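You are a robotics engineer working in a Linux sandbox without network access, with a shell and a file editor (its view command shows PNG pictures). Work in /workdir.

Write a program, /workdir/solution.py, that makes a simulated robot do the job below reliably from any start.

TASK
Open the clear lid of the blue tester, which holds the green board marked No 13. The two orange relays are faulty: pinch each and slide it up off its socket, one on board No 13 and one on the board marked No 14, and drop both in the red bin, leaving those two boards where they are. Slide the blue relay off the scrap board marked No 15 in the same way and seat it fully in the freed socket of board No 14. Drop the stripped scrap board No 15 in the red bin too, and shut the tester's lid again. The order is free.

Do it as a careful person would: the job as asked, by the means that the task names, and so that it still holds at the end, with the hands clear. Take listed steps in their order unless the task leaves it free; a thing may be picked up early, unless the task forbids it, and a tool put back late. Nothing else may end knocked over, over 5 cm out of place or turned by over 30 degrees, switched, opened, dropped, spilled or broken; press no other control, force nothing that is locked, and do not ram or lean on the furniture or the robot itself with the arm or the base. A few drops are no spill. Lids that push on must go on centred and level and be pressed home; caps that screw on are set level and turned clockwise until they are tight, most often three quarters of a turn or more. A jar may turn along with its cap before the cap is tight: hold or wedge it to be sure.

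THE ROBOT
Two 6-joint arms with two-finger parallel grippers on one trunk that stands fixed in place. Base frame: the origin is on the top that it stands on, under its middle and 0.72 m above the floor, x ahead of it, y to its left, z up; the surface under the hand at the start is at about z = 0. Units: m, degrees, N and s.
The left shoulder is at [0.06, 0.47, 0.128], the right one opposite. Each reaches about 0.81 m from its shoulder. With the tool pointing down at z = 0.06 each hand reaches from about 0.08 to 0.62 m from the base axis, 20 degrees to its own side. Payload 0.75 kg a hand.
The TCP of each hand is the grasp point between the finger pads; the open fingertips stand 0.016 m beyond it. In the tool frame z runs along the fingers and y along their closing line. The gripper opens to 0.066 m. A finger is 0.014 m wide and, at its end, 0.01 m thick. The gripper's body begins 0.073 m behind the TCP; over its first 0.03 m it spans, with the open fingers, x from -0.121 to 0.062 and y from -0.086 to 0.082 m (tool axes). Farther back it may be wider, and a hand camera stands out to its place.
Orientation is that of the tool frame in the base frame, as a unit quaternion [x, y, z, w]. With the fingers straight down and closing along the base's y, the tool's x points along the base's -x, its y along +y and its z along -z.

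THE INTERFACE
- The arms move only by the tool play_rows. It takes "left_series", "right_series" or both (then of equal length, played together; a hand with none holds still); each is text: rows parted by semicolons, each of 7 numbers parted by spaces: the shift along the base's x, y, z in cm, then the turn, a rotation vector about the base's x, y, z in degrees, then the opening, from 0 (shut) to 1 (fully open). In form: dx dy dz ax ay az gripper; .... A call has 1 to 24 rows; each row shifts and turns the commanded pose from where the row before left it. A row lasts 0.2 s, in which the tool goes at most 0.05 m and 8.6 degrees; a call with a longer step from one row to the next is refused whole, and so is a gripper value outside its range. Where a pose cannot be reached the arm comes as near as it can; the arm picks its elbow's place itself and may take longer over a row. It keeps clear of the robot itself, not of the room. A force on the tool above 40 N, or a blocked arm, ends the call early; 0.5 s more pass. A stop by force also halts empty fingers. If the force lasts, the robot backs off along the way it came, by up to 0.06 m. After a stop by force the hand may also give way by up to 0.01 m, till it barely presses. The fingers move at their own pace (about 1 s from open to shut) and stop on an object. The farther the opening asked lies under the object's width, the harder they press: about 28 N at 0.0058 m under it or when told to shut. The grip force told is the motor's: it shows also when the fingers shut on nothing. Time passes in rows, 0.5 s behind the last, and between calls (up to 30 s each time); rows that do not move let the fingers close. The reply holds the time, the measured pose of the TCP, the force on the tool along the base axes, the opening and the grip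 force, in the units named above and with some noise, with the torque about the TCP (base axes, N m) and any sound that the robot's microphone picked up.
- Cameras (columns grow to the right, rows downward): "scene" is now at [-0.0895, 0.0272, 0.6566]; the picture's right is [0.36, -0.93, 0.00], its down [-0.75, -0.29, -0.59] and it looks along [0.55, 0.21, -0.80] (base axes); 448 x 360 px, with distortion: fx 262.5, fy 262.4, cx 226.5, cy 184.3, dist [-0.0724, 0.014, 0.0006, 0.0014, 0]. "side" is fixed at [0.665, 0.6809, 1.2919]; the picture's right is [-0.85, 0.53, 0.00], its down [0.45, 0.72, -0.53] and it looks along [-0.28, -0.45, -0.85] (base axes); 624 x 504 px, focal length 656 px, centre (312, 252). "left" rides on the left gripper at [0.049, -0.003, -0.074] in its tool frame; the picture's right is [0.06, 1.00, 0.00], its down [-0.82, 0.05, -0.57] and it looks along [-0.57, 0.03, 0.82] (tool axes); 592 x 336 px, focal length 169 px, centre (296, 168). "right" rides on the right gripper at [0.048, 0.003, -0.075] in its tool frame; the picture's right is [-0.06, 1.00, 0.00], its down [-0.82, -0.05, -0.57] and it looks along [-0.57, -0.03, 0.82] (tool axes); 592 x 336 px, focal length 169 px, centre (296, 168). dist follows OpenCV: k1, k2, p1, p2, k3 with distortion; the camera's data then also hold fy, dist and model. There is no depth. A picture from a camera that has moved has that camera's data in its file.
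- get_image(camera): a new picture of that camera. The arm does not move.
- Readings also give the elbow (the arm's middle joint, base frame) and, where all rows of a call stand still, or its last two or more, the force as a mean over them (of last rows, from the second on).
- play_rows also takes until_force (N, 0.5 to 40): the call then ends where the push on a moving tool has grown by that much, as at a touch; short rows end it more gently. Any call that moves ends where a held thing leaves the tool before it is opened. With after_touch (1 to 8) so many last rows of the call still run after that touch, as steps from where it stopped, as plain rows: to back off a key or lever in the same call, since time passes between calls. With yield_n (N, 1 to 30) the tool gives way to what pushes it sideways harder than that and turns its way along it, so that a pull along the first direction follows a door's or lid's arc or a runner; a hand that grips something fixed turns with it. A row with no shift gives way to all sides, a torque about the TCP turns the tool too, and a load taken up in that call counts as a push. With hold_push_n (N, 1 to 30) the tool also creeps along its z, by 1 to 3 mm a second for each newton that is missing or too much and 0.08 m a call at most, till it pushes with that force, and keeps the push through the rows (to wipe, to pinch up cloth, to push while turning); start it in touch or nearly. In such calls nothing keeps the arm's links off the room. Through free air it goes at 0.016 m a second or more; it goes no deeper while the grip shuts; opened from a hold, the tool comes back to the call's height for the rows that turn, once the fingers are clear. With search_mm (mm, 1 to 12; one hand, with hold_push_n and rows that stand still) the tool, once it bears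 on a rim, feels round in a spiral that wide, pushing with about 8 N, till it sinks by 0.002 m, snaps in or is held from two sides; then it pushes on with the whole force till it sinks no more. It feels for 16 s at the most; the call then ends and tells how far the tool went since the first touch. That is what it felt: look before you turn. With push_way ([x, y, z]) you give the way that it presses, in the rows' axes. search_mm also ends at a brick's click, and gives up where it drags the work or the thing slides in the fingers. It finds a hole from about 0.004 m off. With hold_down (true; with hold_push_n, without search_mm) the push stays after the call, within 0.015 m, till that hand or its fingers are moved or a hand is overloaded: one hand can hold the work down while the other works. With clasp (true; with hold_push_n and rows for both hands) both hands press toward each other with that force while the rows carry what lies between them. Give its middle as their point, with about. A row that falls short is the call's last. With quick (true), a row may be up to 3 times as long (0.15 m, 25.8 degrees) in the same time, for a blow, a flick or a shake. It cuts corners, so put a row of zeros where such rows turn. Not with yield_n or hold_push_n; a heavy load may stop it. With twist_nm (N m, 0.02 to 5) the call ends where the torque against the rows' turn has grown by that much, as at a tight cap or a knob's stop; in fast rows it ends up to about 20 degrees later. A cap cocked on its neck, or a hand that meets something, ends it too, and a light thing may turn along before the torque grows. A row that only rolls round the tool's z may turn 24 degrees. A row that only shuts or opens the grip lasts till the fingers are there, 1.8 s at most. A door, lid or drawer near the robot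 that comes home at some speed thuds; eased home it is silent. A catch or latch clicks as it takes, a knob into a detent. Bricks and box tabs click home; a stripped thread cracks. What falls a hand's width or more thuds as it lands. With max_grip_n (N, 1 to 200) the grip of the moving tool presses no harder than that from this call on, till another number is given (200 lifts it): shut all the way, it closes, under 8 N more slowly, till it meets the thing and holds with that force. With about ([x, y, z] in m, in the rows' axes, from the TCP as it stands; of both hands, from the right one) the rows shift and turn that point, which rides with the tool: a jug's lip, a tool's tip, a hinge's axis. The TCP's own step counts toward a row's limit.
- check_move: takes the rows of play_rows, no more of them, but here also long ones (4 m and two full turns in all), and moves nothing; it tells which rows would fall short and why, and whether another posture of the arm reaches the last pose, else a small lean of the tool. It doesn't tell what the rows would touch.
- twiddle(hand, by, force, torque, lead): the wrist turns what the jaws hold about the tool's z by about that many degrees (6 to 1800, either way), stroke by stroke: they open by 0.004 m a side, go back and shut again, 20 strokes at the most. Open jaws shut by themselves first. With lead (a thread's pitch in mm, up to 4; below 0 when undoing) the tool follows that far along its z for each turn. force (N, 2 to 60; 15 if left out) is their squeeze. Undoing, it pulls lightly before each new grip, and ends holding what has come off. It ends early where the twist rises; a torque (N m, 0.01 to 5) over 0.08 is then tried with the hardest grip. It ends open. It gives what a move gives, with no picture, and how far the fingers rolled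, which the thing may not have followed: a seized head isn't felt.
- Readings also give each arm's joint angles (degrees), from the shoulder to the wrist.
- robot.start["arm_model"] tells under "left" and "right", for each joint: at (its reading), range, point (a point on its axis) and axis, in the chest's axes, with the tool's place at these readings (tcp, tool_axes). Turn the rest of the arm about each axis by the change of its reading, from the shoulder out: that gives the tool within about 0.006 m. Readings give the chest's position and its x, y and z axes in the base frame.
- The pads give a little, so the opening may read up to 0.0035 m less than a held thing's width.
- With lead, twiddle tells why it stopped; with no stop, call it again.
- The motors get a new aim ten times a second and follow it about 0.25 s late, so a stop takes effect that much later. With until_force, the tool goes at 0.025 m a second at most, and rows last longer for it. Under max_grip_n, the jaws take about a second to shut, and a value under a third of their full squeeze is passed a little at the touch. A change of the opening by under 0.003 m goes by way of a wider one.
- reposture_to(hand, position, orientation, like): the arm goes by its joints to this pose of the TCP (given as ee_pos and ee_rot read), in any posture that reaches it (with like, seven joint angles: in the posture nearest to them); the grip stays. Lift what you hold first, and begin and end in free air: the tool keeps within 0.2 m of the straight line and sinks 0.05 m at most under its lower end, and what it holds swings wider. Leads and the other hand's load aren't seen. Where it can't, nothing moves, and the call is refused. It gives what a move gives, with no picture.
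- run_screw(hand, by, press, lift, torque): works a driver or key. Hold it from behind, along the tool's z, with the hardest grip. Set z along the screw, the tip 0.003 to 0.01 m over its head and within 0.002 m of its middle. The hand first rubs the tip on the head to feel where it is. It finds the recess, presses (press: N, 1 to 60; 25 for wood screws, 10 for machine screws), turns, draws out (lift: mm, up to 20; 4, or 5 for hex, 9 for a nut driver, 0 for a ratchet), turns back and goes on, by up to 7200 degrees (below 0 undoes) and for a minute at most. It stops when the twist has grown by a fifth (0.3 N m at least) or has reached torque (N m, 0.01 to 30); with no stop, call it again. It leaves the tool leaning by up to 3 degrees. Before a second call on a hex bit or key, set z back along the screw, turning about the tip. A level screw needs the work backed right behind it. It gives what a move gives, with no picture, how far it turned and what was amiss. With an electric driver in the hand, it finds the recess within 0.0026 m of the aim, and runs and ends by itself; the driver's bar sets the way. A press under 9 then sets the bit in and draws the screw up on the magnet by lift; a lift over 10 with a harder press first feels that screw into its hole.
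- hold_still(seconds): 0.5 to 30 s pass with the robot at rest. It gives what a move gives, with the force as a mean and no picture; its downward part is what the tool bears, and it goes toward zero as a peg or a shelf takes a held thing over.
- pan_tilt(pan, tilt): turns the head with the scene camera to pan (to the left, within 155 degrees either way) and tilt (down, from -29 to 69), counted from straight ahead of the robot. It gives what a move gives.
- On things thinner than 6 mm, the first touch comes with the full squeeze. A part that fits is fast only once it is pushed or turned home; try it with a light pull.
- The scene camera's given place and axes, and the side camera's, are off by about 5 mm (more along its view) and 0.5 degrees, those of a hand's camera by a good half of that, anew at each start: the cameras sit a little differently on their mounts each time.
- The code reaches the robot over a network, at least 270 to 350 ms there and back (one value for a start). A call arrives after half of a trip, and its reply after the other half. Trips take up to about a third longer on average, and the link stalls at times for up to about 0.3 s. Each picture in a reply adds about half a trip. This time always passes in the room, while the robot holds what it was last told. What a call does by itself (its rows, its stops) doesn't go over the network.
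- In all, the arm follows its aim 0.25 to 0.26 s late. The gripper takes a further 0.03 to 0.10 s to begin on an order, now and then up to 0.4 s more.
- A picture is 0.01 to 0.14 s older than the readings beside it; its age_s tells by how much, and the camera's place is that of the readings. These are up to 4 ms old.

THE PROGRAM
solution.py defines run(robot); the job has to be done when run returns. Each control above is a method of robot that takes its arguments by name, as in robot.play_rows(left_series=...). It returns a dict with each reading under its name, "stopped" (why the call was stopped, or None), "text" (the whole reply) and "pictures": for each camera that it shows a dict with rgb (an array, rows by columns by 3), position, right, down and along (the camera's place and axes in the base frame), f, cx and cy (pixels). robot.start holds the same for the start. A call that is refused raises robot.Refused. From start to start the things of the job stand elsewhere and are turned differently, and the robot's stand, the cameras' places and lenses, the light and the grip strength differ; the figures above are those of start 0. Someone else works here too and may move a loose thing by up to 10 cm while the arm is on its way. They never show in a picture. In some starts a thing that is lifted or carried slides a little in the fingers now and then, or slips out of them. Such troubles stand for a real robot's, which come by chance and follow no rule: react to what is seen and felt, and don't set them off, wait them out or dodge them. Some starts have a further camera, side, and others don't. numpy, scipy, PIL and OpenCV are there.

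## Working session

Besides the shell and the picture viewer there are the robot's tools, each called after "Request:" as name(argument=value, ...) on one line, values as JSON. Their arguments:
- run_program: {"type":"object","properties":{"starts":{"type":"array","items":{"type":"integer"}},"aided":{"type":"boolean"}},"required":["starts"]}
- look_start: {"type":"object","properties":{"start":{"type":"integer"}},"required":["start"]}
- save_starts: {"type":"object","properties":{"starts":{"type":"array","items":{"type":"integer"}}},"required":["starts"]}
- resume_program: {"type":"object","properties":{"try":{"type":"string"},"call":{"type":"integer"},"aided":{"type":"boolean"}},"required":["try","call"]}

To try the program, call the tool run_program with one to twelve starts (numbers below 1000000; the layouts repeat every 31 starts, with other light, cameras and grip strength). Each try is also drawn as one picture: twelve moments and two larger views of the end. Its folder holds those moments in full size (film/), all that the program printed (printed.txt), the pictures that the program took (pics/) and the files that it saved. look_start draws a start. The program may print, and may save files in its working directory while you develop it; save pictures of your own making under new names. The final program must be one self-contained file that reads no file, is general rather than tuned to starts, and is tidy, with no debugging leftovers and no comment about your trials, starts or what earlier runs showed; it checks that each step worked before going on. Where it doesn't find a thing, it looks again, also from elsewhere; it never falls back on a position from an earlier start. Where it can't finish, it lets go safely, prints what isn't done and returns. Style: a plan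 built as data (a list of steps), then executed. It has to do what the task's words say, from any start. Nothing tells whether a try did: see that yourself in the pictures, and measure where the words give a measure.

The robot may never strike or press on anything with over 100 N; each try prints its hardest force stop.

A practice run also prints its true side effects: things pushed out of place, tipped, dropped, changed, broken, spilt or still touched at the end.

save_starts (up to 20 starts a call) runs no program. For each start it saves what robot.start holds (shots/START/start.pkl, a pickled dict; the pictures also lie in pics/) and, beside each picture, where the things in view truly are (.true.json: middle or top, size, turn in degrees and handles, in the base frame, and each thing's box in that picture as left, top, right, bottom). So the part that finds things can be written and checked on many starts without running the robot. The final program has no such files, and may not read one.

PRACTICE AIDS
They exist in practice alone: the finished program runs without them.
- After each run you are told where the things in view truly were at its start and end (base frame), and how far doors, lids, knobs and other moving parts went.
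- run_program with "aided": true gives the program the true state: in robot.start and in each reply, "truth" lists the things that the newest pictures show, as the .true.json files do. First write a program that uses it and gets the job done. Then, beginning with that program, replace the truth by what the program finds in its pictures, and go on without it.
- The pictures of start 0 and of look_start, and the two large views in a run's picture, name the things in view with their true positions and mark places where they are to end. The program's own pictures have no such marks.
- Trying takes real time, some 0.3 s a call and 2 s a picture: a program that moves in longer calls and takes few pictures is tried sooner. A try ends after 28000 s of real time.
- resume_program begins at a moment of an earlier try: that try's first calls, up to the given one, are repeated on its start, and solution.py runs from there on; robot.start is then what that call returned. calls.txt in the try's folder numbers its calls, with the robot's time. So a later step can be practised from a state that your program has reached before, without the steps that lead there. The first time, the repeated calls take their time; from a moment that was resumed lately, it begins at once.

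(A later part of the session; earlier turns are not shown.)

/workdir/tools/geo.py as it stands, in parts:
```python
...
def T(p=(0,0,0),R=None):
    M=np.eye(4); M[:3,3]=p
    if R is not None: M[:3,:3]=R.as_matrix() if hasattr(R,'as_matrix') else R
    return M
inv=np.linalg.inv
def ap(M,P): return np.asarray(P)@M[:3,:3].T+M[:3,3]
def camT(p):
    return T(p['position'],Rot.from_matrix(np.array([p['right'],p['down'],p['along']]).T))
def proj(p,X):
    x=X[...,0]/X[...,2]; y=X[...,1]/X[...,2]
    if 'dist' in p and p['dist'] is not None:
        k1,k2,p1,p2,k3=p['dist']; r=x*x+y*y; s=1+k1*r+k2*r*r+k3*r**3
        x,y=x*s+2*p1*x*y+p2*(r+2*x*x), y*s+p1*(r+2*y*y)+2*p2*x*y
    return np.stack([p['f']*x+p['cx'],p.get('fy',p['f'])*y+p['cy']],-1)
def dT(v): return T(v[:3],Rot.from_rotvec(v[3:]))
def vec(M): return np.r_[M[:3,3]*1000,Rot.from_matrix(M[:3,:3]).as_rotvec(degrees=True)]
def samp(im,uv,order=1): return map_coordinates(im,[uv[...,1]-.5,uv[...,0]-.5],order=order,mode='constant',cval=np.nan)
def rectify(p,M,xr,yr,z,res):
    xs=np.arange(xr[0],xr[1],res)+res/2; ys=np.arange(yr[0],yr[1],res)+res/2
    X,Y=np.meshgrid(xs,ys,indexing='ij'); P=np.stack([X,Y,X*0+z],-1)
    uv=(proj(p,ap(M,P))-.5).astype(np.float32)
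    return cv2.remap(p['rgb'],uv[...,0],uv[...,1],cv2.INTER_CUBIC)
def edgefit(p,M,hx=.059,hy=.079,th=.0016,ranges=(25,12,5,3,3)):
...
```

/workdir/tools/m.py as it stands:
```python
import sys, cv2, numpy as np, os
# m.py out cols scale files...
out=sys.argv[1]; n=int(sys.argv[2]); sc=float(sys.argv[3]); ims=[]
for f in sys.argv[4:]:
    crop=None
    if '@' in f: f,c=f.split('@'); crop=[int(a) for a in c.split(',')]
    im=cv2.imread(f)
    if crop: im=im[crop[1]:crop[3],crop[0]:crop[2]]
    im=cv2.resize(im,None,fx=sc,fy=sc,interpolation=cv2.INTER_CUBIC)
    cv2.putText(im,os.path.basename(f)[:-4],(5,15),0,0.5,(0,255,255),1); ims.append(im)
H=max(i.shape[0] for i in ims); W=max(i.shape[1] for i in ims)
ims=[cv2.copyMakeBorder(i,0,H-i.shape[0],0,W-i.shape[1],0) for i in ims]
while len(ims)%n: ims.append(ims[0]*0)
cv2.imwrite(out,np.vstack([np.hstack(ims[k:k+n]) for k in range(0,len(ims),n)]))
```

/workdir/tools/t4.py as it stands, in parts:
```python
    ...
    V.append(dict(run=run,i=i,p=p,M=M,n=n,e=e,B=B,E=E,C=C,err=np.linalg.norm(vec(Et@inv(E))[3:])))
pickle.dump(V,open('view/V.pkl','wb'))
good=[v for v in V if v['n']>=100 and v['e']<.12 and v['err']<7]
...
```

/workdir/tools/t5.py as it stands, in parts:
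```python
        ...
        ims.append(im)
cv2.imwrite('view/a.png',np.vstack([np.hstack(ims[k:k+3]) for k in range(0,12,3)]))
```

View /workdir/view/b.png

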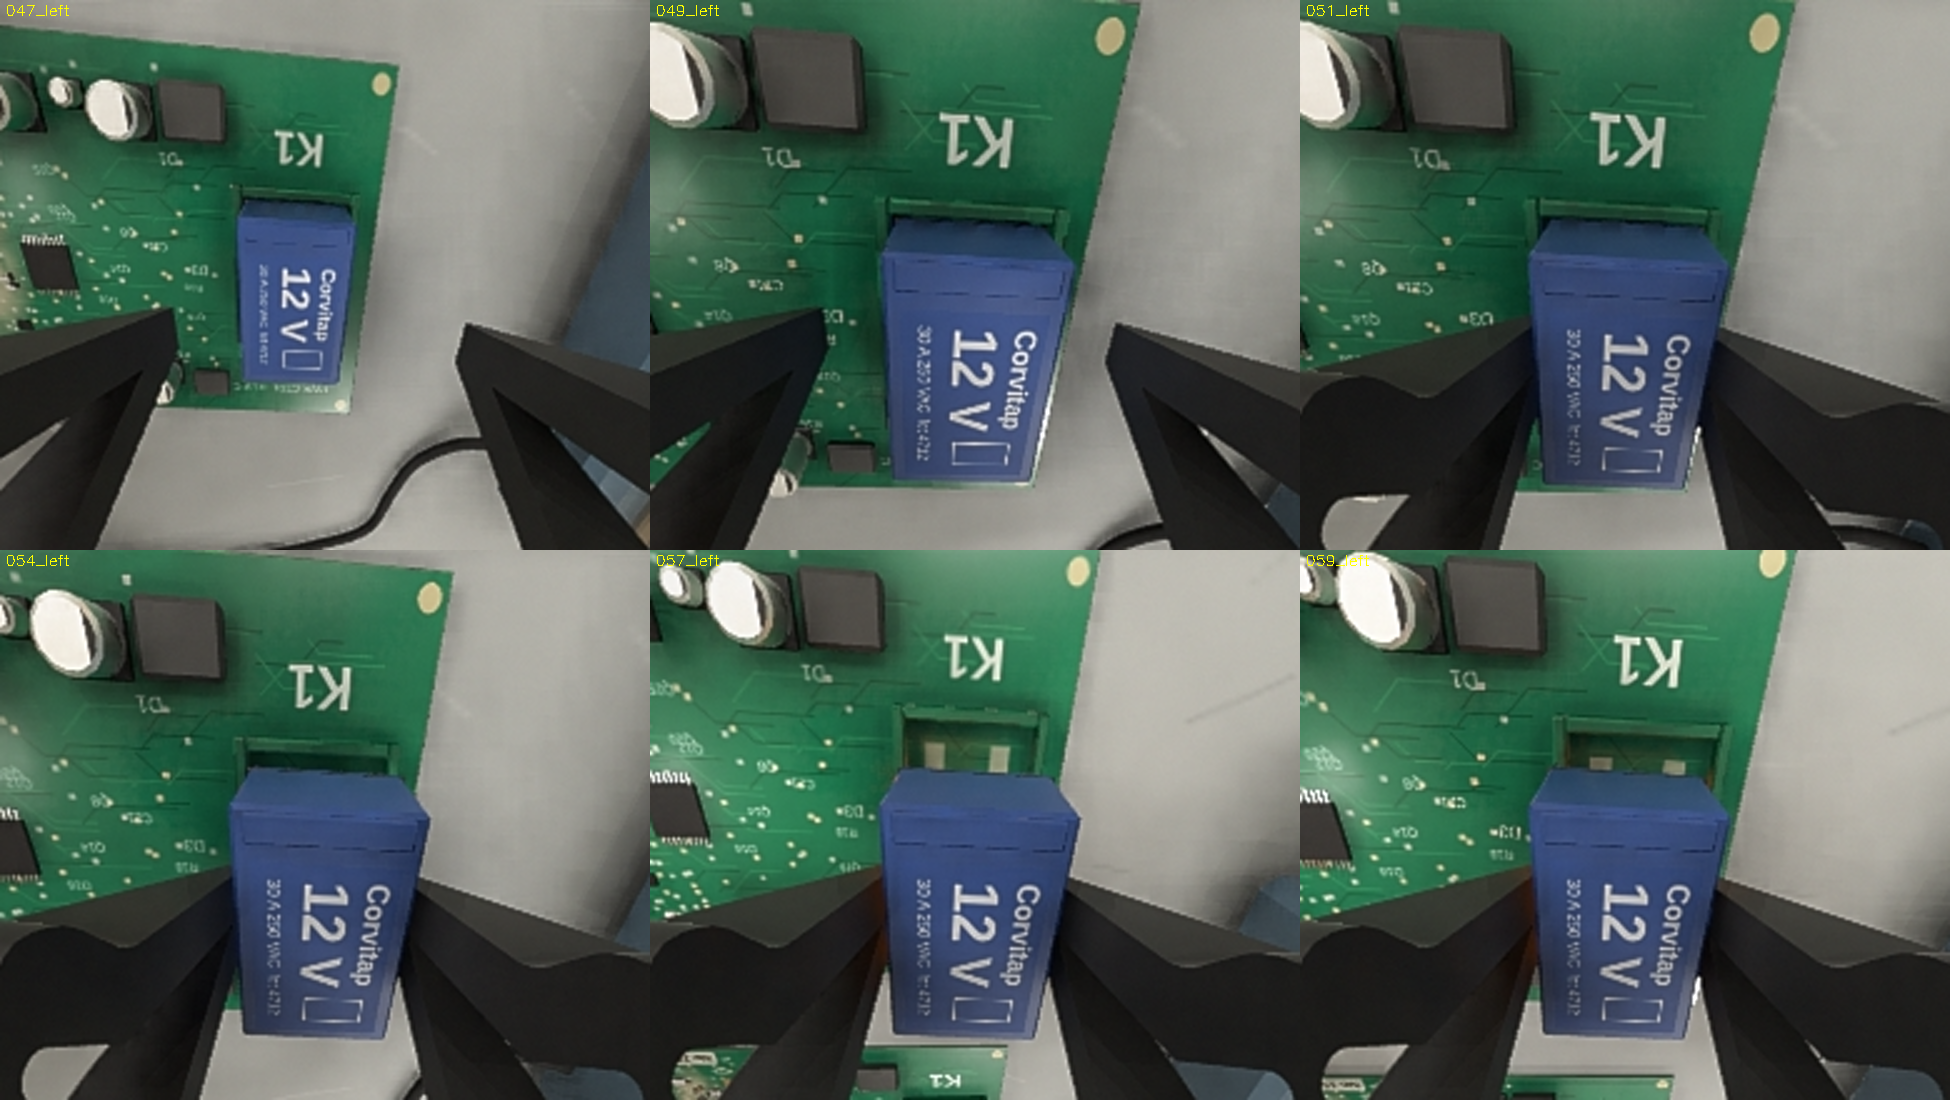

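View /workdir/view/c.png

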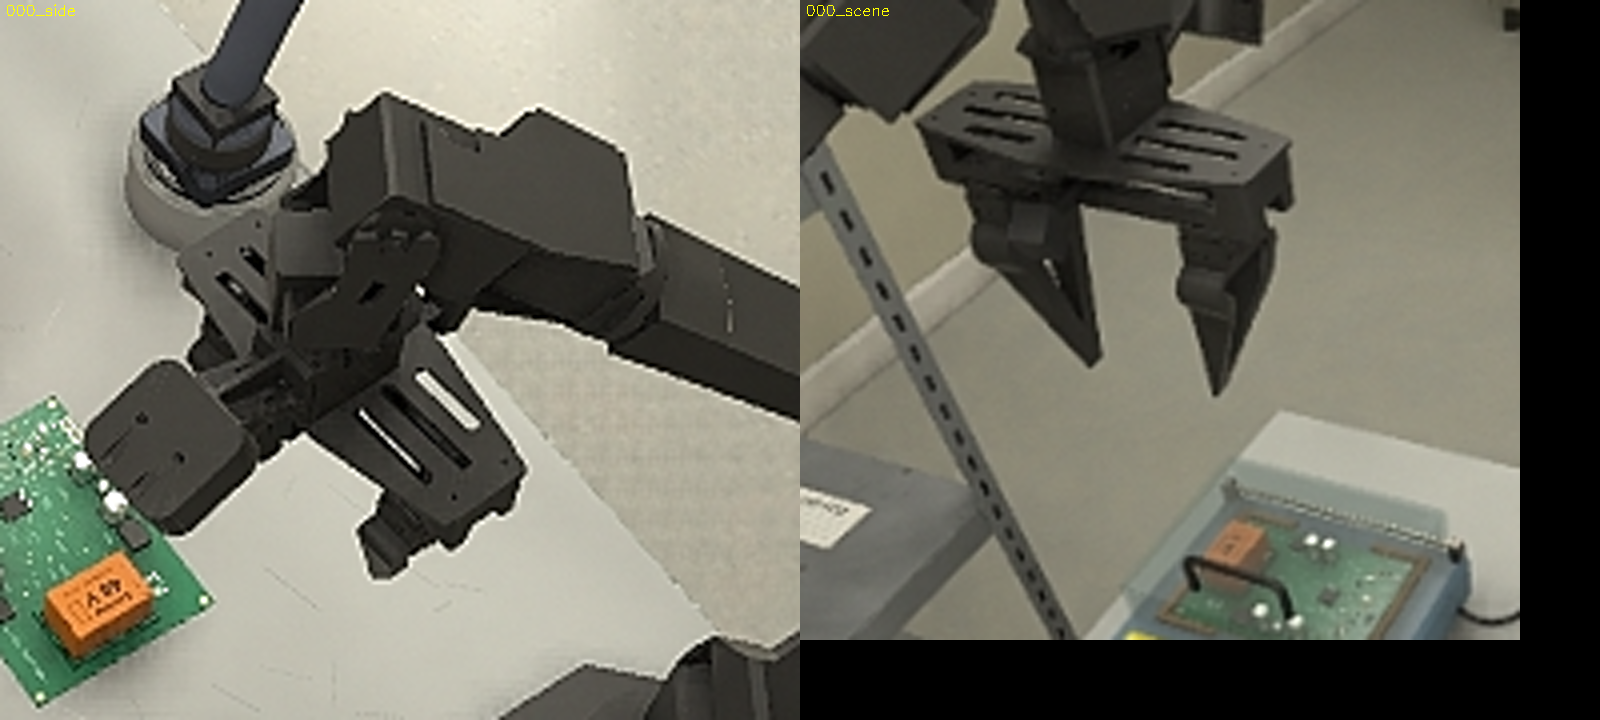

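```bash
cd /workdir; cat > tools/dots.py <<'E'
from geo import *
from scipy.spatial import cKDTree
import warnings; warnings.simplefilter('ignore')
RES=.00025; TH=.0016
def spots(p,M,half=(.066,.086)):
    im=rectify(p,M,(-half[0],half[0]),(-half[1],half[1]),TH,RES).astype(np.float32)
    r=im[...,0]; 
    d=cv2.GaussianBlur(r,(0,0),1.6)-cv2.GaussianBlur(r,(0,0),3.6)
    g=cv2.GaussianBlur(im,(0,0),8); green=(g[...,1]-g[...,0])>15
    pk=(d==cv2.dilate(d,np.ones((7,7))))&(d>4)&green; pk[[0,-1]]=0; pk[:,[0,-1]]=0
    i,j=np.nonzero(pk)
    dxx=d[i+1,j]+d[i-1,j]-2*d[i,j]; dyy=d[i,j+1]+d[i,j-1]-2*d[i,j]; dxy=(d[i+1,j+1]+d[i-1,j-1]-d[i+1,j-1]-d[i-1,j+1])/4
    gx=(d[i+1,j]-d[i-1,j])/2; gy=(d[i,j+1]-d[i,j-1])/2; det=dxx*dyy-dxy**2
    ok=det/(dxx+dyy)**2>.15
    x=i-(dyy*gx-dxy*gy)/det; y=j-(dxx*gy-dxy*gx)/det
    P=np.c_[(x+.5)*RES-half[0],(y+.5)*RES-half[1],x*0+TH][ok]
    return P,d[i,j][ok]
if __name__=='__main__':
    V=pickle.load(open('view/V.pkl','rb'))
    good=[v for v in V if v['n']>=85 and v['e']<.13 and v['err']<5]
    for v in good:
        P,s=spots(v['p'],v['M']); v['uv']=proj(v['p'],ap(v['M'],P)); v['P']=P
    def back(v):
        p=v['p']; C=inv(v['M']); d=np.c_[(v['uv']-[p['cx'],p['cy']])/p['f'],np.ones(len(v['uv']))]@C[:3,:3].T
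        return C[:3,3]+d*((TH-C[2,3])/d[:,2])[:,None]
    for it in range(8):
        A=np.vstack([back(v) for v in good]); t=cKDTree(A); n=np.array([len(x) for x in t.query_ball_point(A,.0004)])
        Ls=[];used=np.zeros(len(A),bool)
        for k in np.argsort(-n):
            if used[k] or n[k]<6: continue
            c=A[t.query_ball_point(A[k],.0005)].mean(0); m=t.query_ball_point(c,.0005); used[t.query_ball_point(c,.0012)]=1
            Ls.append([*A[m].mean(0),len(m),A[m].std(0)[:2].max()])
        Ls=np.array(Ls); t=cKDTree(Ls[:,:3]); res=[]
        for v in good:
            d,k=t.query(back(v)); ok=d<.0007
            r=least_squares(lambda x:(proj(v['p'],ap(v['M']@dT(x),Ls[k[ok],:3]))-v['uv'][ok]).ravel(),np.zeros(6),loss='cauchy',f_scale=.2,x_scale=[.001]*3+[.01]*3)
            v['M']=v['M']@dT(r.x); res.append((ok.sum(),np.median(abs(r.fun))))
        print(len(good),len(Ls),np.mean(res,0))
    pickle.dump((Ls,good),open('view/L.pkl','wb'))
    S=[]
    for v in good:
        im=rectify(v['p'],v['M'],(-.062,.062),(-.082,.082),TH,.000125).astype(float); im[cv2.dilate((im.max(2)<70).astype(np.uint8),np.ones((9,9)))>0]=np.nan; S.append(im)
    im=np.nan_to_num(np.nanmedian(S,0))[...,::-1].astype(np.uint8).copy(); cv2.imwrite('view/mosaic.png',im)
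    for x,y,z,n,s in Ls:
        c=(int((y+.082)/.000125),int((x+.062)/.000125)); cv2.circle(im,c,8,(0,0,255) if n>=12 else (255,0,0),1); cv2.putText(im,str(int(n)),(c[0]+8,c[1]),0,.35,(0,255,255))
    cv2.imwrite('view/a.png',im)
E
python3 tools/dots.py
```

```text
bash:  1948 Killed                     python3 tools/dots.py
```

View /workdir/view/a.png

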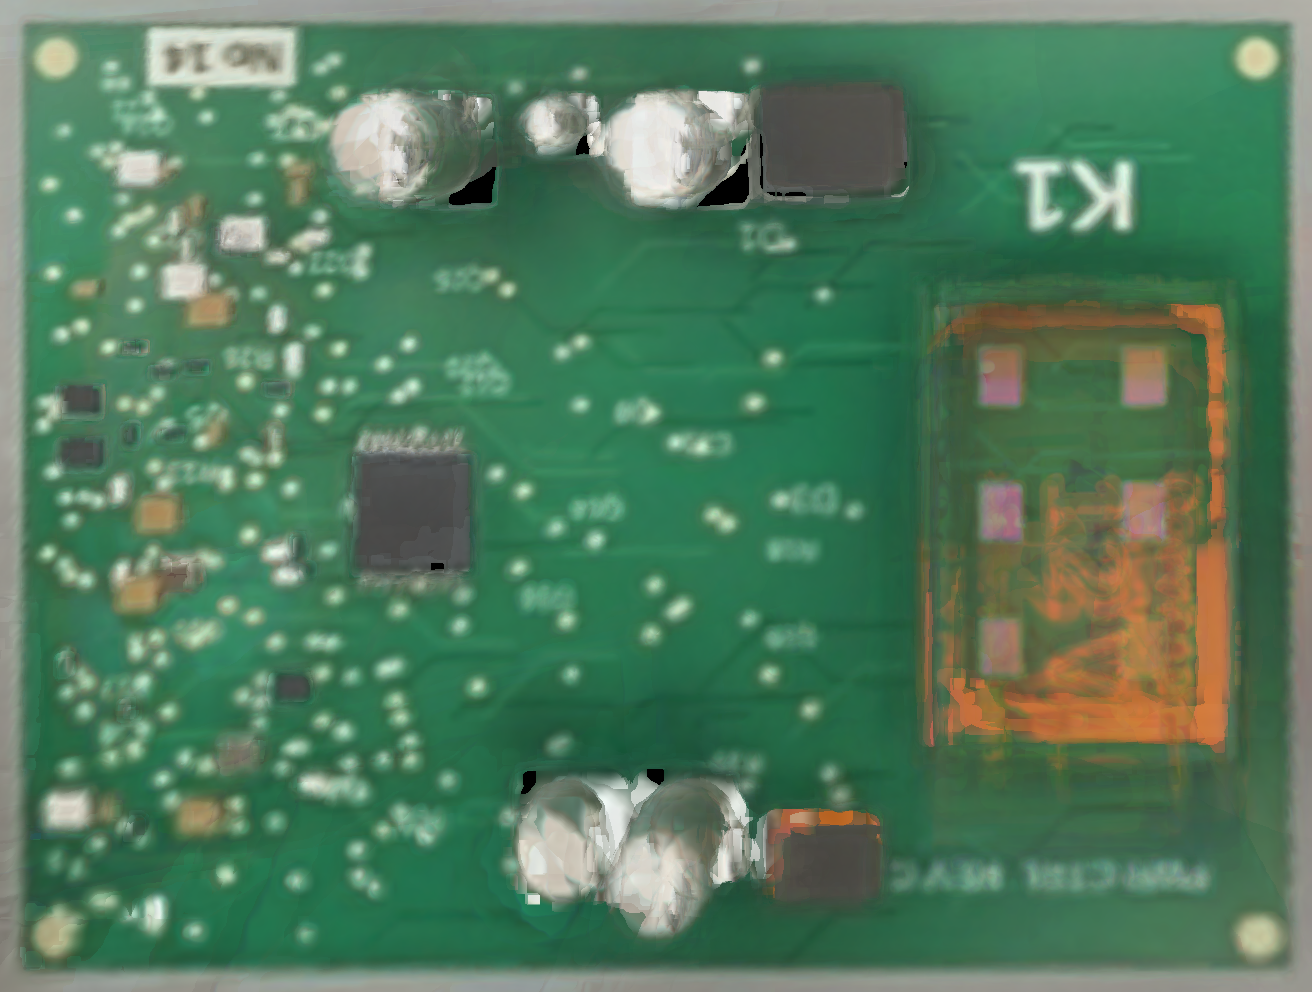

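```bash
cd /workdir; free -m; cat /sys/fs/cgroup/memory.max 2>/dev/null; sed -i 's/TH,.000125).astype(float)/TH,.000125).astype(np.float32)/; s/im=np.nan_to_num(np.nanmedian(S,0))\[/im=np.nan_to_num(np.vstack([np.nanmedian([s[k:k+62] for s in S],0) for k in range(0,992,62)]))[/' tools/dots.py; python3 -u tools/dots.py
```

```text
               total        used        free      shared  buff/cache   available
Mem:            3987         261        3817          13          63        3725
Swap:              0           0           0
27 323 [187.1852   0.0812]
27 353 [211.4815   0.0799]
27 355 [213.0741   0.0792]
27 354 [212.963    0.0792]
27 354 [212.963   0.079]
27 353 [212.8519   0.079 ]
27 354 [213.      0.079]
27 354 [212.9259   0.0788]
```

View /workdir/view/a.png

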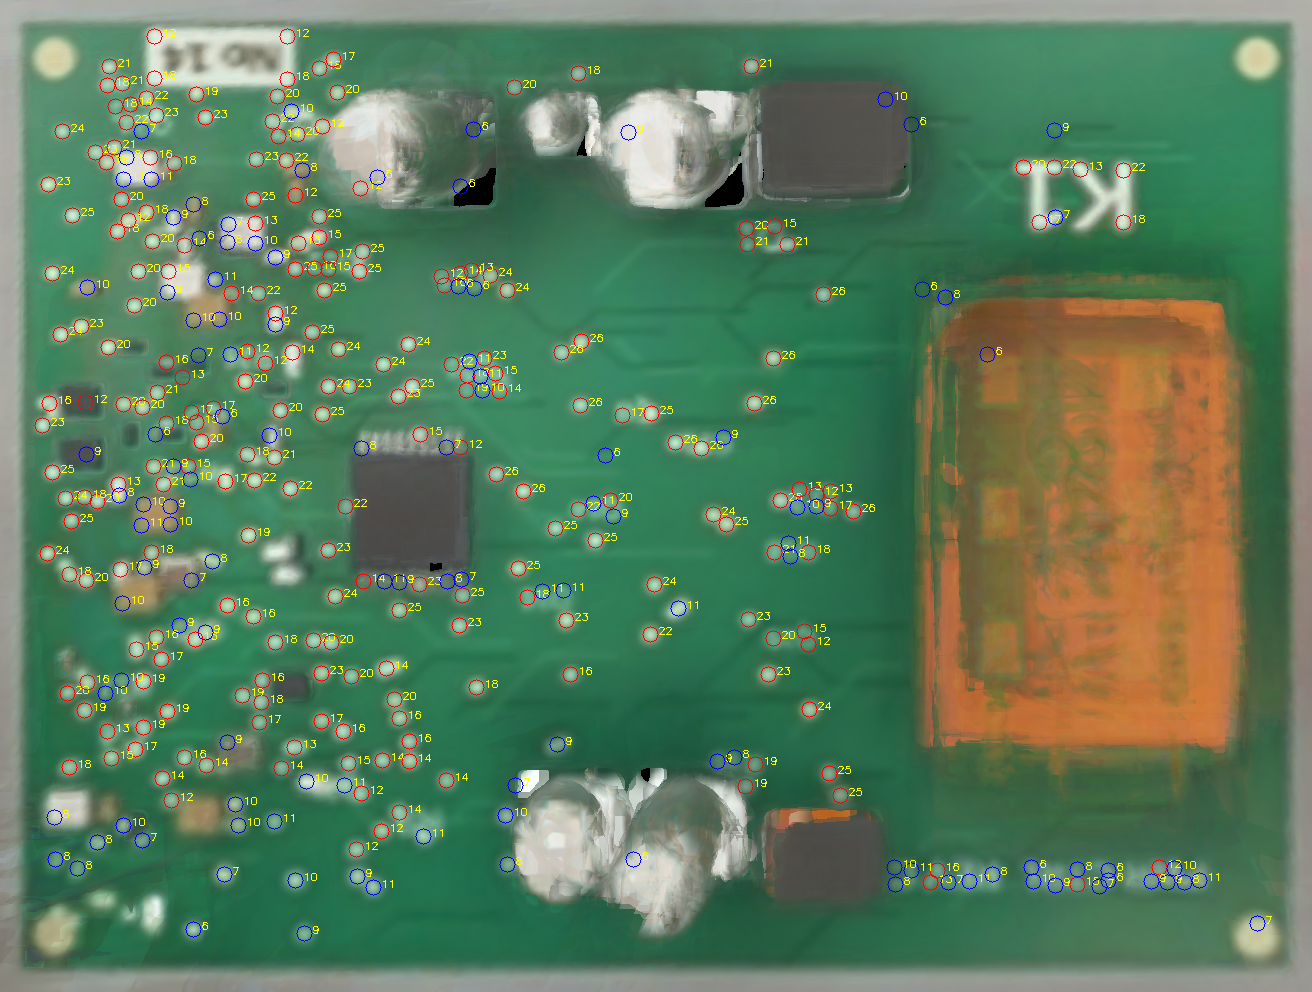

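```bash
cd /workdir; cat > tools/ba.py <<'E'
from dots import *
from scipy.sparse import lil_matrix
Ls,good=pickle.load(open('view/L.pkl','rb'))
Ls=Ls[(Ls[:,3]>=7)]
PADS=np.array([[a*.055,b*.075,TH] for a in(-1,1) for b in (-1,1)])
def pad(p,M,c):
    im=rectify(p,M,(c[0]-.0036,c[0]+.0036),(c[1]-.0036,c[1]+.0036),TH,.0001).astype(float); r=im[...,0]
    X,Y=np.meshgrid(np.arange(72)-35.5,np.arange(72)-35.5,indexing='ij'); R=np.hypot(X,Y); ring=r[(R>31)&(R<35)]
    bg=np.median(ring); top=np.median(r[R<8])
    if top-bg<60 or ring.std()>14 or im.max(2).min()<60: return None
    w=np.clip((r-bg)/(top-bg)*2-.5,0,1)*(R<32)
    return proj(p,ap(M,c+[(w*X).sum()/w.sum()*1e-4,(w*Y).sum()/w.sum()*1e-4,0]))
t=cKDTree(Ls[:,:3]); obs=[]; N=len(Ls)
for a,v in enumerate(good):
    P,s=spots(v['p'],v['M']); uv=proj(v['p'],ap(v['M'],P)); d,k=t.query(P)
    obs+=[(a,kk,*u,ss) for kk,u,dd,ss in zip(k,uv,d,s) if dd<.0007]
    for j,c in enumerate(PADS):
        u=pad(v['p'],v['M'],c)
        if u is not None: obs.append((a,N+j,*u,50))
obs=np.array(obs); A=obs[:,0].astype(int); K=obs[:,1].astype(int); nv=len(good); print([(K==N+j).sum() for j in range(4)])
X0=np.vstack([Ls[:,:3],PADS])
def res(x):
    X=X0.copy(); X[:,:2]+=x[6*nv:].reshape(-1,2); Ms=np.array([v['M']@dT(x[6*a:6*a+6]) for a,v in enumerate(good)])
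    Xc=np.einsum('nij,nj->ni',Ms[A,:3,:3],X[K])+Ms[A,:3,3]
    return np.r_[(proj(good[0]['p'],Xc)-obs[:,2:4]).ravel(), x[-8:]*1e3*.3]
S=lil_matrix((2*len(obs)+8,6*nv+2*len(X0)),dtype=int)
for n,(a,k) in enumerate(zip(A,K)): S[2*n:2*n+2,6*a:6*a+6]=1; S[2*n:2*n+2,6*nv+2*k:6*nv+2*k+2]=1
for j in range(8): S[2*len(obs)+j,S.shape[1]-8+j]=1
r=least_squares(res,np.zeros(S.shape[1]),jac_sparsity=S,loss='soft_l1',f_scale=.15,x_scale='jac',max_nfev=150,tr_options=dict(atol=1e-10,btol=1e-10))
X=X0.copy(); X[:,:2]+=r.x[6*nv:].reshape(-1,2); print(np.median(abs(r.fun)),X[-4:]*1000)
e=np.hypot(*r.fun[:-8].reshape(-1,2).T)
L=np.array([[*X[k],(K==k).sum(),np.sqrt(np.mean(e[K==k]**2)),np.median(obs[K==k,4])] for k in range(N)])
for a,v in enumerate(good): v['M']=v['M']@dT(r.x[6*a:6*a+6])
pickle.dump((L,good),open('view/L2.pkl','wb'))
for v in good:
    Ct=v['B']@inv(v['M']); Et=Ct@inv(v['C'])@v['E']; print(v['run'],v['i'],v['E'][:3,3],((Et[:3,3]-v['E'][:3,3])*1000).round(1),vec(Et@inv(v['E']))[3:].round(1), vec(inv(v['M'])@edgefit(v['p'],v['M'],ranges=(2,2))[0]).round(1))
E
python3 -u tools/ba.py
```

```text
Traceback (most recent call last):
  File "/workdir/tools/ba.py", line 18, in <module>
    u=pad(v['p'],v['M'],c)
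  File "/workdir/tools/ba.py", line 8, in pad
    X,Y=np.meshgrid(np.arange(72)-35.5,np.arange(72)-35.5,indexing='ij'); R=np.hypot(X,Y); ring=r[(R>31)&(R<35)]
                                                                                                ~^^^^^^^^^^^^^^^
IndexError: boolean index did not match indexed array along axis 1; size of axis is 73 but size of corresponding boolean axis is 72
```

```bash
cd /workdir; sed -i 's/TH,.0001).astype(float); r=im/TH,.0001)[:72,:72].astype(float); r=im/' tools/ba.py; time python3 -u tools/ba.py
```

```text
[np.int64(11), np.int64(14), np.int64(0), np.int64(11)]
0.07103769671353888 [[-54.9948 -75.1045   1.6   ]
 [-54.86    75.1121   1.6   ]
 [ 55.     -75.       1.6   ]
 [ 54.8542  74.9929   1.6   ]]
004_start0 0 [0.2202 0.2038 0.0644] [10.1  0.7  2.7] [ 2.3 -1.1 -0.1] [-0.3 -0.   0.1  0.2  0.3 -0.1]
004_start0 7 [0.2213 0.2018 0.1888] [12.8  2.5  3.9] [ 2.7 -1.6  1.1] [-0.2 -0.1 -0.2 -0.1  0.4 -0.1]
004_start0 12 [0.2205 0.2039 0.1047] [11.4  1.4  2.8] [ 2.4 -1.3  0.1] [-0.2 -0.1 -0.   0.1  0.2 -0. ]
004_start0 14 [0.2181 0.2056 0.0408] [8.8 2.2 0.1] [ 3.1 -0.7 -0.8] [-0.2  0.   0.1  0.1  0.3 -0.1]
004_start0 16 [0.2174 0.1547 0.0696] [9.3 2.1 0.3] [ 3.  -1.  -0.4] [-0.3 -0.3  0.   0.1  0.2 -0.1]
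004_start0 17 [0.2363 0.1541 0.0599] [ 7.7  2.9 -1.2] [ 3.6 -0.9 -0.8] [-0.  -0.2 -0.1  0.1  0.5 -0. ]
004_start0 19 [0.3761 0.2045 0.078 ] [8.  0.6 1.7] [ 3.  -0.6  0.4] [-0.3  0.  -0.2 -0.1  0.1 -0.1]
004_start0 27 [0.2199 0.2034 0.1042] [11.6  1.8  2.6] [ 2.4 -1.4  0.2] [-0.2 -0.1 -0.1  0.1  0.3 -0. ]
006_start0 0 [0.2184 0.2029 0.0929] [11.2  1.3  2.9] [ 2.4 -1.4  0.2] [-0.2 -0.1  0.   0.1  0.3 -0.1]
006_start0 1 [0.2383 0.1538 0.0568] [ 7.8  2.8 -1.5] [ 3.6 -0.8 -0.6] [ 0.4 -0.4 -0.3  0.1  1.5 -0.1]
006_start0 3 [0.2483 0.2128 0.0505] [ 8.6  3.6 -0.8] [ 3.5 -0.6 -0.7] [-0.2  0.1 -0.  -0.1  0.3 -0.2]
006_start0 4 [0.2688 0.1325 0.0607] [ 8.3  2.2 -0.7] [ 3.5 -1.  -0.4] [-0.1 -0.9 -0.4  0.9  0.2  0. ]
006_start0 5 [0.2193 0.2006 0.0469] [10.6  1.1  2.3] [ 2.3 -1.2 -0.3] [-0.3  0.1  0.   0.   0.2 -0. ]
006_start0 8 [0.3796 0.2024 0.0761] [8.  0.6 1.8] [ 3.1 -0.6  0.4] [-0.3  0.  -0.2 -0.1  0.1 -0.1]
006_start0 11 [0.1524 0.2498 0.1444] [11.4  5.9 -0. ] [ 3.5 -1.2 -0.1] [ 0.  -0.2 -0.7 -0.3  0.2 -0.2]
006_start1 0 [0.2188 0.1517 0.0873] [-8.2 -3.1  3.6] [-1.2  0.9  1.5] [-0.2 -0.1 -0.4 -0.   0.2 -0.1]
006_start1 1 [0.2379 0.1038 0.0542] [-5.6 -4.2  6.4] [-1.   0.7  1.6] [ 0.  -0.2 -0.3  0.1  0.9 -0. ]
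006_start1 2 [0.278  0.1037 0.0439] [-4.5 -4.   6.6] [-1.   0.6  1.5] [-0.2 -0.  -0.3 -0.2 -0.2 -0. ]
006_start1 3 [0.2491 0.1636 0.0456] [-4.8 -4.4  5.3] [-1.   0.5  1.2] [-0.3 -0.1 -0.3 -0.1  0.1 -0. ]
006_start1 6 [0.2195 0.1355 0.0711] [-2.7 -8.6  3.3] [-1.2  1.   1.8] [-0.2 -0.3 -0.7  0.1  0.4 -0. ]
006_start1 7 [0.2393 0.1516 0.0516] [-4.7 -6.9  4.6] [-1.2  0.8  1.9] [-0.3 -0.2 -0.4 -0.1 -0.  -0.1]
006_start1 8 [0.3769 0.152  0.0738] [-7.2 -2.9  3. ] [-1.3  0.5  1.4] [-0.2 -0.  -0.6 -0.2  0.  -0.1]
006_start1 11 [0.1524 0.2003 0.1408] [-5.8 -4.1  7.2] [-0.9  1.5  1.5] [ 0.1 -0.  -1.  -0.2  0.9 -0.1]
006_start3 0 [0.2171 0.2492 0.0952] [-2.7 -4.1  3.3] [ 0.2 -0.5 -2.4] [-0.1 -0.1 -0.4 -0.   0.2 -0.1]
006_start3 3 [0.2466 0.2614 0.0532] [-1.9 -2.8  2.5] [-0.  -0.3 -2.5] [-0.2 -0.  -0.4 -0.1  0.3 -0. ]
006_start3 4 [0.2683 0.1841 0.0617] [-2.3 -4.1  2.6] [-0.  -0.3 -2.4] [-0.3 -0.  -0.3 -0.3  0.1 -0.1]
006_start3 8 [0.3758 0.2519 0.0751] [-3.2 -4.   2.5] [ 0.6 -0.3 -2.4] [-0.2  0.2 -0.9 -0.7 -0.1 -0.1]
real	0m8.701s
user	0m9.782s
sys	0m0.768s
```

```bash
cd /workdir; cat > tools/pick.py <<'E'
from dots import *
L,good=pickle.load(open('view/L2.pkl','rb'))
t=cKDTree(L[:,:2]); nn=t.query(L[:,:2],2)[0][:,1]
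ok=(L[:,4]<.19)&(nn>.0022)&(L[:,5]>11)&((L[:,3]>=14)|((L[:,0]>.03)&(L[:,3]>=8)))
C=L[ok]; print(len(C)); out=[]
for c in C[np.argsort(-(C[:,3]-40*C[:,4]+C[:,5]*.2))]:
    gap=.0075 if c[1]<-.035 else .003
    if all(np.hypot(*(c[:2]-o[:2]))>gap for o in out): out.append(c)
out=np.array(out); out=out[np.argsort(-out[:,1])]; print(len(out))
import textwrap
print(textwrap.fill(', '.join(f'({x*1000:.1f},~{y*1000:.1f})' for x,y in out[:,:2]),96).replace('~',' '))
im=cv2.imread('view/mosaic.png')
for x,y,z,n,s,_ in out:
    c=(int((y+.082)/.000125),int((x+.062)/.000125)); cv2.circle(im,c,10,(0,0,255),2)
cv2.imwrite('view/a.png',cv2.resize(im,None,fx=.6,fy=.6,interpolation=cv2.INTER_AREA))
E
python3 tools/pick.py
```

```text
140
78
(-34.3, 58.4), (-41.2, 45.8), (1.8, 24.7), (37.2, 22.9), (34.5, 21.5), (-25.4, 20.9),
(26.5, 19.1), (-31.6, 16.4), (0.4, 15.5), (-17.4, 14.6), (22.1, 14.0), (-11.8, 12.3),
(-53.9, 12.0), (15.2, 11.6), (36.1, 11.1), (-6.2, 5.6), (-6.9, 2.3), (10.9, -0.2),
(-10.5, -0.6), (17.1, -0.7), (5.3, -7.6), (-19.5, -9.4), (-11.6, -9.5), (-53.0, -9.7),
(22.1, -10.7), (15.3, -11.2), (3.8, -12.5), (-0.8, -16.6), (8.8, -17.3), (-51.3, -17.7),
(-26.0, -18.6), (-3.0, -20.0), (23.6, -22.5), (16.0, -24.6), (42.3, -29.1), (30.4, -30.9),
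(-19.2, -31.0), (14.0, -32.1), (25.2, -32.7), (-16.7, -34.1), (32.7, -34.3), (41.6, -34.3),
(29.1, -39.1), (-18.6, -39.7), (-50.7, -39.8), (12.2, -40.2), (-26.0, -41.5), (-10.5, -41.7),
(21.9, -41.8), (-35.2, -42.1), (47.7, -45.1), (-1.1, -45.7), (-50.2, -47.4), (-25.6, -49.7),
(-37.4, -50.3), (14.8, -50.3), (4.6, -50.9), (-14.5, -51.4), (24.7, -51.7), (40.9, -52.2),
(-47.6, -56.3), (26.7, -61.0), (35.0, -61.8), (17.4, -62.4), (-3.9, -62.8), (-35.8, -63.6),
(42.7, -64.3), (-28.3, -64.7), (-11.8, -66.5), (-53.9, -68.3), (26.5, -71.4), (-21.5, -71.8),
(46.2, -72.3), (-35.4, -72.9), (-45.9, -74.1), (-3.3, -75.4), (-28.1, -75.4), (6.9, -76.0)
```

View /workdir/view/a.png

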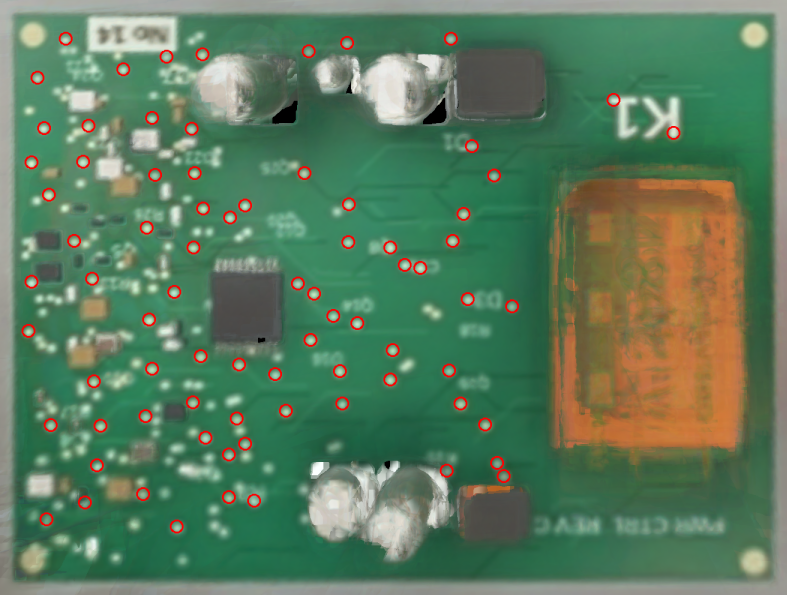

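```bash
cd /workdir; cat > tools/fing.py <<'E'
from geo import *
import warnings; warnings.simplefilter('ignore')
def line(l,a,b,sg,rgs=(10,4,2,2)):
    a=np.array(a,float);b=np.array(b,float)
    for rg in rgs:
        d=(b-a)/np.linalg.norm(b-a); n=sg*np.array([d[1],-d[0]]); u=a+(b-a)*np.linspace(0,1,30)[:,None]
        ss=np.arange(-rg-1,rg+1.01,.1); pr=samp(l,u[:,None]+n*ss[:,None]); sc=pr[:,20:]-pr[:,:-20]; s=ss[10:-10]
        sc[pr[:,:-20]>np.log(80)]=0
        w=np.clip(sc-sc.max(1,keepdims=True)*.6,0,None)*(abs(s[None]-s[sc.argmax(1)][:,None])<1.5); off=(w*s).sum(1)/(w.sum(1)+1e-9); ok=sc.max(1)>.2
        t=np.linspace(0,1,30); r=least_squares(lambda x:(x[0]*(1-t)+x[1]*t-off)[ok],[np.median(off)]*2,loss='cauchy',f_scale=.3)
        a=a+n*r.x[0]; b=b+n*r.x[1]
    return np.cross([*a,1],[*b,1]),a,b
def X(l1,l2): v=np.cross(l1,l2); return v[:2]/v[2]
rows=[];mounts=[]
for s in range(40):
    st=pickle.load(open(f'shots/{s}/start.pkl','rb')); p=st['pictures']['left']; l=np.log(p['rgb'].astype(float).max(2).clip(10,110))
    E=T(st['left_ee_pos'],Rot.from_quat(st['left_ee_rot'])); m=inv(E)@camT(p); mounts.append(vec(m))
    lt=line(l,(200,131),(228,125.5),1); li=line(l,(237,149),(220,190),1); rt=line(l,(368,133.5),(395,143),1); ri=line(l,(355,155),(368,196),-1)
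    c=X(lt[0],li[0]); c2=X(rt[0],ri[0])
    le=line(l,c+(-8.5,5),c+(-7,12),1,(3,2,2)); re=line(l,c2+(8,5),c2+(6,12),-1,(3,2,2))
    rows.append(np.r_[X(lt[0],le[0]),X(li[0],le[0]),X(rt[0],re[0]),X(ri[0],re[0]),c,c2,lt[1],li[2],rt[2],ri[2],st['left_opening']*1000])
    print(s,rows[-1][:12].round(1),rows[-1][-1],mounts[-1].round(1))
rows=np.array(rows); mounts=np.array(mounts); print(rows.mean(0).round(2),rows.std(0).round(2),mounts.mean(0),mounts.std(0),sep='\n')
pickle.dump((rows,mounts),open('view/F.pkl','wb'))
E
python3 tools/fing.py | tail -24
```

```text
20 [233.6 129.2 236.4 144.8 352.9 133.8 349.6 145.3 244.8 124.1 344.3 130.8] 66.0 [ 48.7  -1.3 -75.5 -28.1 -26.6  83.6]
21 [240.6 131.5 242.4 140.5 357.5 133.8 353.4 148.1 246.1 131.  347.2 130.8] 66.10000000000001 [ 47.5  -3.6 -75.4 -28.  -26.5  83.6]
22 [238.1 125.9 240.8 139.8 359.5 133.5 355.3 148.9 248.1 121.6 348.7 130.4] 66.19999999999999 [ 46.9  -1.7 -75.3 -28.2 -26.6  83.5]
23 [244.2 126.9 246.2 140.9 355.1 134.4 351.2 148.5 252.4 125.1 345.4 131.3] 66.0 [ 47.   -1.5 -75.5 -28.1 -26.5  83.5]
24 [242.9 121.6 246.5 140.4 352.3 133.8 348.8 148.  255.6 117.1 342.8 130.9] 65.69999999999999 [ 48.5  -2.9 -75.5 -27.9 -26.5  83.6]
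25 [237.1 127.  239.4 140.7 352.9 133.9 349.3 148.6 245.8 125.4 343.4 130.9] 66.0 [ 46.4  -3.  -75.4 -28.1 -26.5  83.6]
26 [240.  128.1 242.3 143.9 351.5 134.8 347.6 149.2 249.8 125.7 341.9 131.6] 66.0 [ 46.   -2.8 -75.5 -28.  -26.5  83.6]
27 [232.4 129.  231.2 153.6 360.4 137.1 356.  153.1 244.3 123.8 348.7 133.7] 65.9 [ 48.9  -3.8 -75.4 -28.1 -26.5  83.6]
28 [233.1 131.5 235.4 145.  349.9 138.1 346.2 152.3 241.8 129.8 340.8 134.8] 65.9 [ 47.   -4.2 -75.5 -27.9 -26.4  83.7]
29 [237.  132.1 238.5 144.5 348.5 135.7 344.3 150.2 244.  131.3 338.4 132.1] 66.0 [ 49.1  -3.3 -75.6 -28.3 -26.4  83.6]
30 [240.5 124.5 243.3 139.7 355.3 131.  350.7 146.4 251.5 119.7 344.3 127.7] 65.9 [ 48.7  -2.3 -75.7 -28.2 -26.3  83.6]
31 [231.2 130.  231.9 149.6 352.6 137.4 347.8 153.1 242.8 124.7 341.7 133.6] 65.8 [ 46.8  -3.5 -75.5 -28.1 -26.5  83.6]
32 [242.1 126.4 243.8 141.3 354.3 132.8 350.2 147.3 250.3 124.6 344.2 129.7] 65.8 [ 47.9  -1.6 -75.4 -28.1 -26.5  83.5]
33 [237.7 130.4 239.8 146.5 355.5 137.1 351.4 152.1 247.6 128.  345.2 133.7] 65.9 [ 47.4  -3.9 -75.4 -28.1 -26.4  83.7]
34 [234.2 131.2 237.1 146.2 351.9 136.  348.2 150.8 244.1 129.3 342.2 132.6] 66.0 [ 46.2  -2.1 -75.7 -28.  -26.5  83.5]
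35 [249.  131.5 250.7 139.5 359.9 140.  356.4 157.2 258.1 129.4 349.  136. ] 66.10000000000001 [ 46.4  -3.  -75.7 -28.1 -26.4  83.7]
36 [236.8 124.7 238.8 140.2 351.2 130.1 358.2 163.8 246.6 120.7 345.6 128.5] 66.19999999999999 [ 48.6  -3.8 -75.5 -28.1 -26.4  83.7]
37 [240.9 129.1 243.1 144.6 352.2 135.4 348.3 150.  250.1 126.7 342.4 132.1] 66.19999999999999 [ 47.4  -4.3 -75.4 -28.1 -26.5  83.6]
38 [234.7 126.2 237.5 140.9 350.6 132.8 346.8 148.1 245.8 121.6 340.7 129.8] 65.8 [ 47.8  -4.4 -75.9 -28.  -26.6  83.7]
39 [235.8 133.1 238.  147.9 345.1 125.4 341.5 138.  246.2 127.7 336.5 122.4] 66.0 [ 47.8  -1.8 -75.1 -28.  -26.4  83.7]
[236.59 128.91 240.57 143.31 353.1  133.25 349.41 148.33 247.74 125.96 343.21 130.05 201.38 137.66 221.04 190.43 393.64 146.88 365.71 196.73  65.98]
[9.99 3.34 4.12 4.15 5.2  8.46 5.12 9.55 3.49 4.5  4.56 8.8  1.09 5.84 3.34 1.38 1.53 4.35 3.38 1.07 0.15]
[ 47.6171  -2.8206 -75.4915 -28.0815 -26.4751  83.6058]
[1.0077 0.9593 0.1982 0.0734 0.0728 0.0543]
```

```bash
cd /workdir; cat > tools/fing2.py <<'E'
from geo import *
rows,m=pickle.load(open('view/F.pkl','rb')); r=np.median(rows,0); mm=m.mean(0)
C=T(mm[:3]/1000,Rot.from_rotvec(mm[3:],degrees=True)); f=169.2
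def bp(u,ax,val):
    d=C[:3,:3]@[(u[0]-296)/f,(u[1]-168)/f,1]; return (C[:3,3]+d*(val-C[ax,3])/d[ax])*1000
print(r)
for k,s in ((0,-1),(2,-1),(4,1),(6,1)): print(bp(r[k:k+2],1,s*.033), bp(r[k:k+2],2,.016))
print(bp(r[14:16],1,-.033),bp(r[18:20],1,.033))
print(bp(r[12:14],0,.005),bp(r[16:18],0,.005))
E
python3 tools/fing2.py; P=runs/006_start1/pics; python3 tools/m.py view/b.png 2 5 $(ls $P/*left.png | tail -5 | sed 's/$/@200,105,400,195/') runs/006_start0/pics/168_left.png@200,105,400,195
```

```text
[237.7799 129.1288 240.6402 143.9221 353.6134 134.602  350.1204 149.5332 247.4582 125.5397 344.0313 131.4411 201.3681 137.9637 220.6302 190.2614 393.4548 147.3919 365.8401 196.6848  66.    ]
[  9.2687 -33.      13.9419] [  8.3862 -33.6945  16.    ]
[ -0.5384 -33.      15.2008] [ -0.9627 -33.266   16.    ]
[ 9.0155 33.     16.093 ] [ 9.0547 32.9636 16.    ]
[-0.328  33.     15.1451] [-0.7803 33.3379 16.    ]
[ -5.3117 -33.     -20.0468] [ -6.5869  33.     -18.7135]
[  5.     -51.8745   9.1973] [ 5.     55.5652 10.4905]
```

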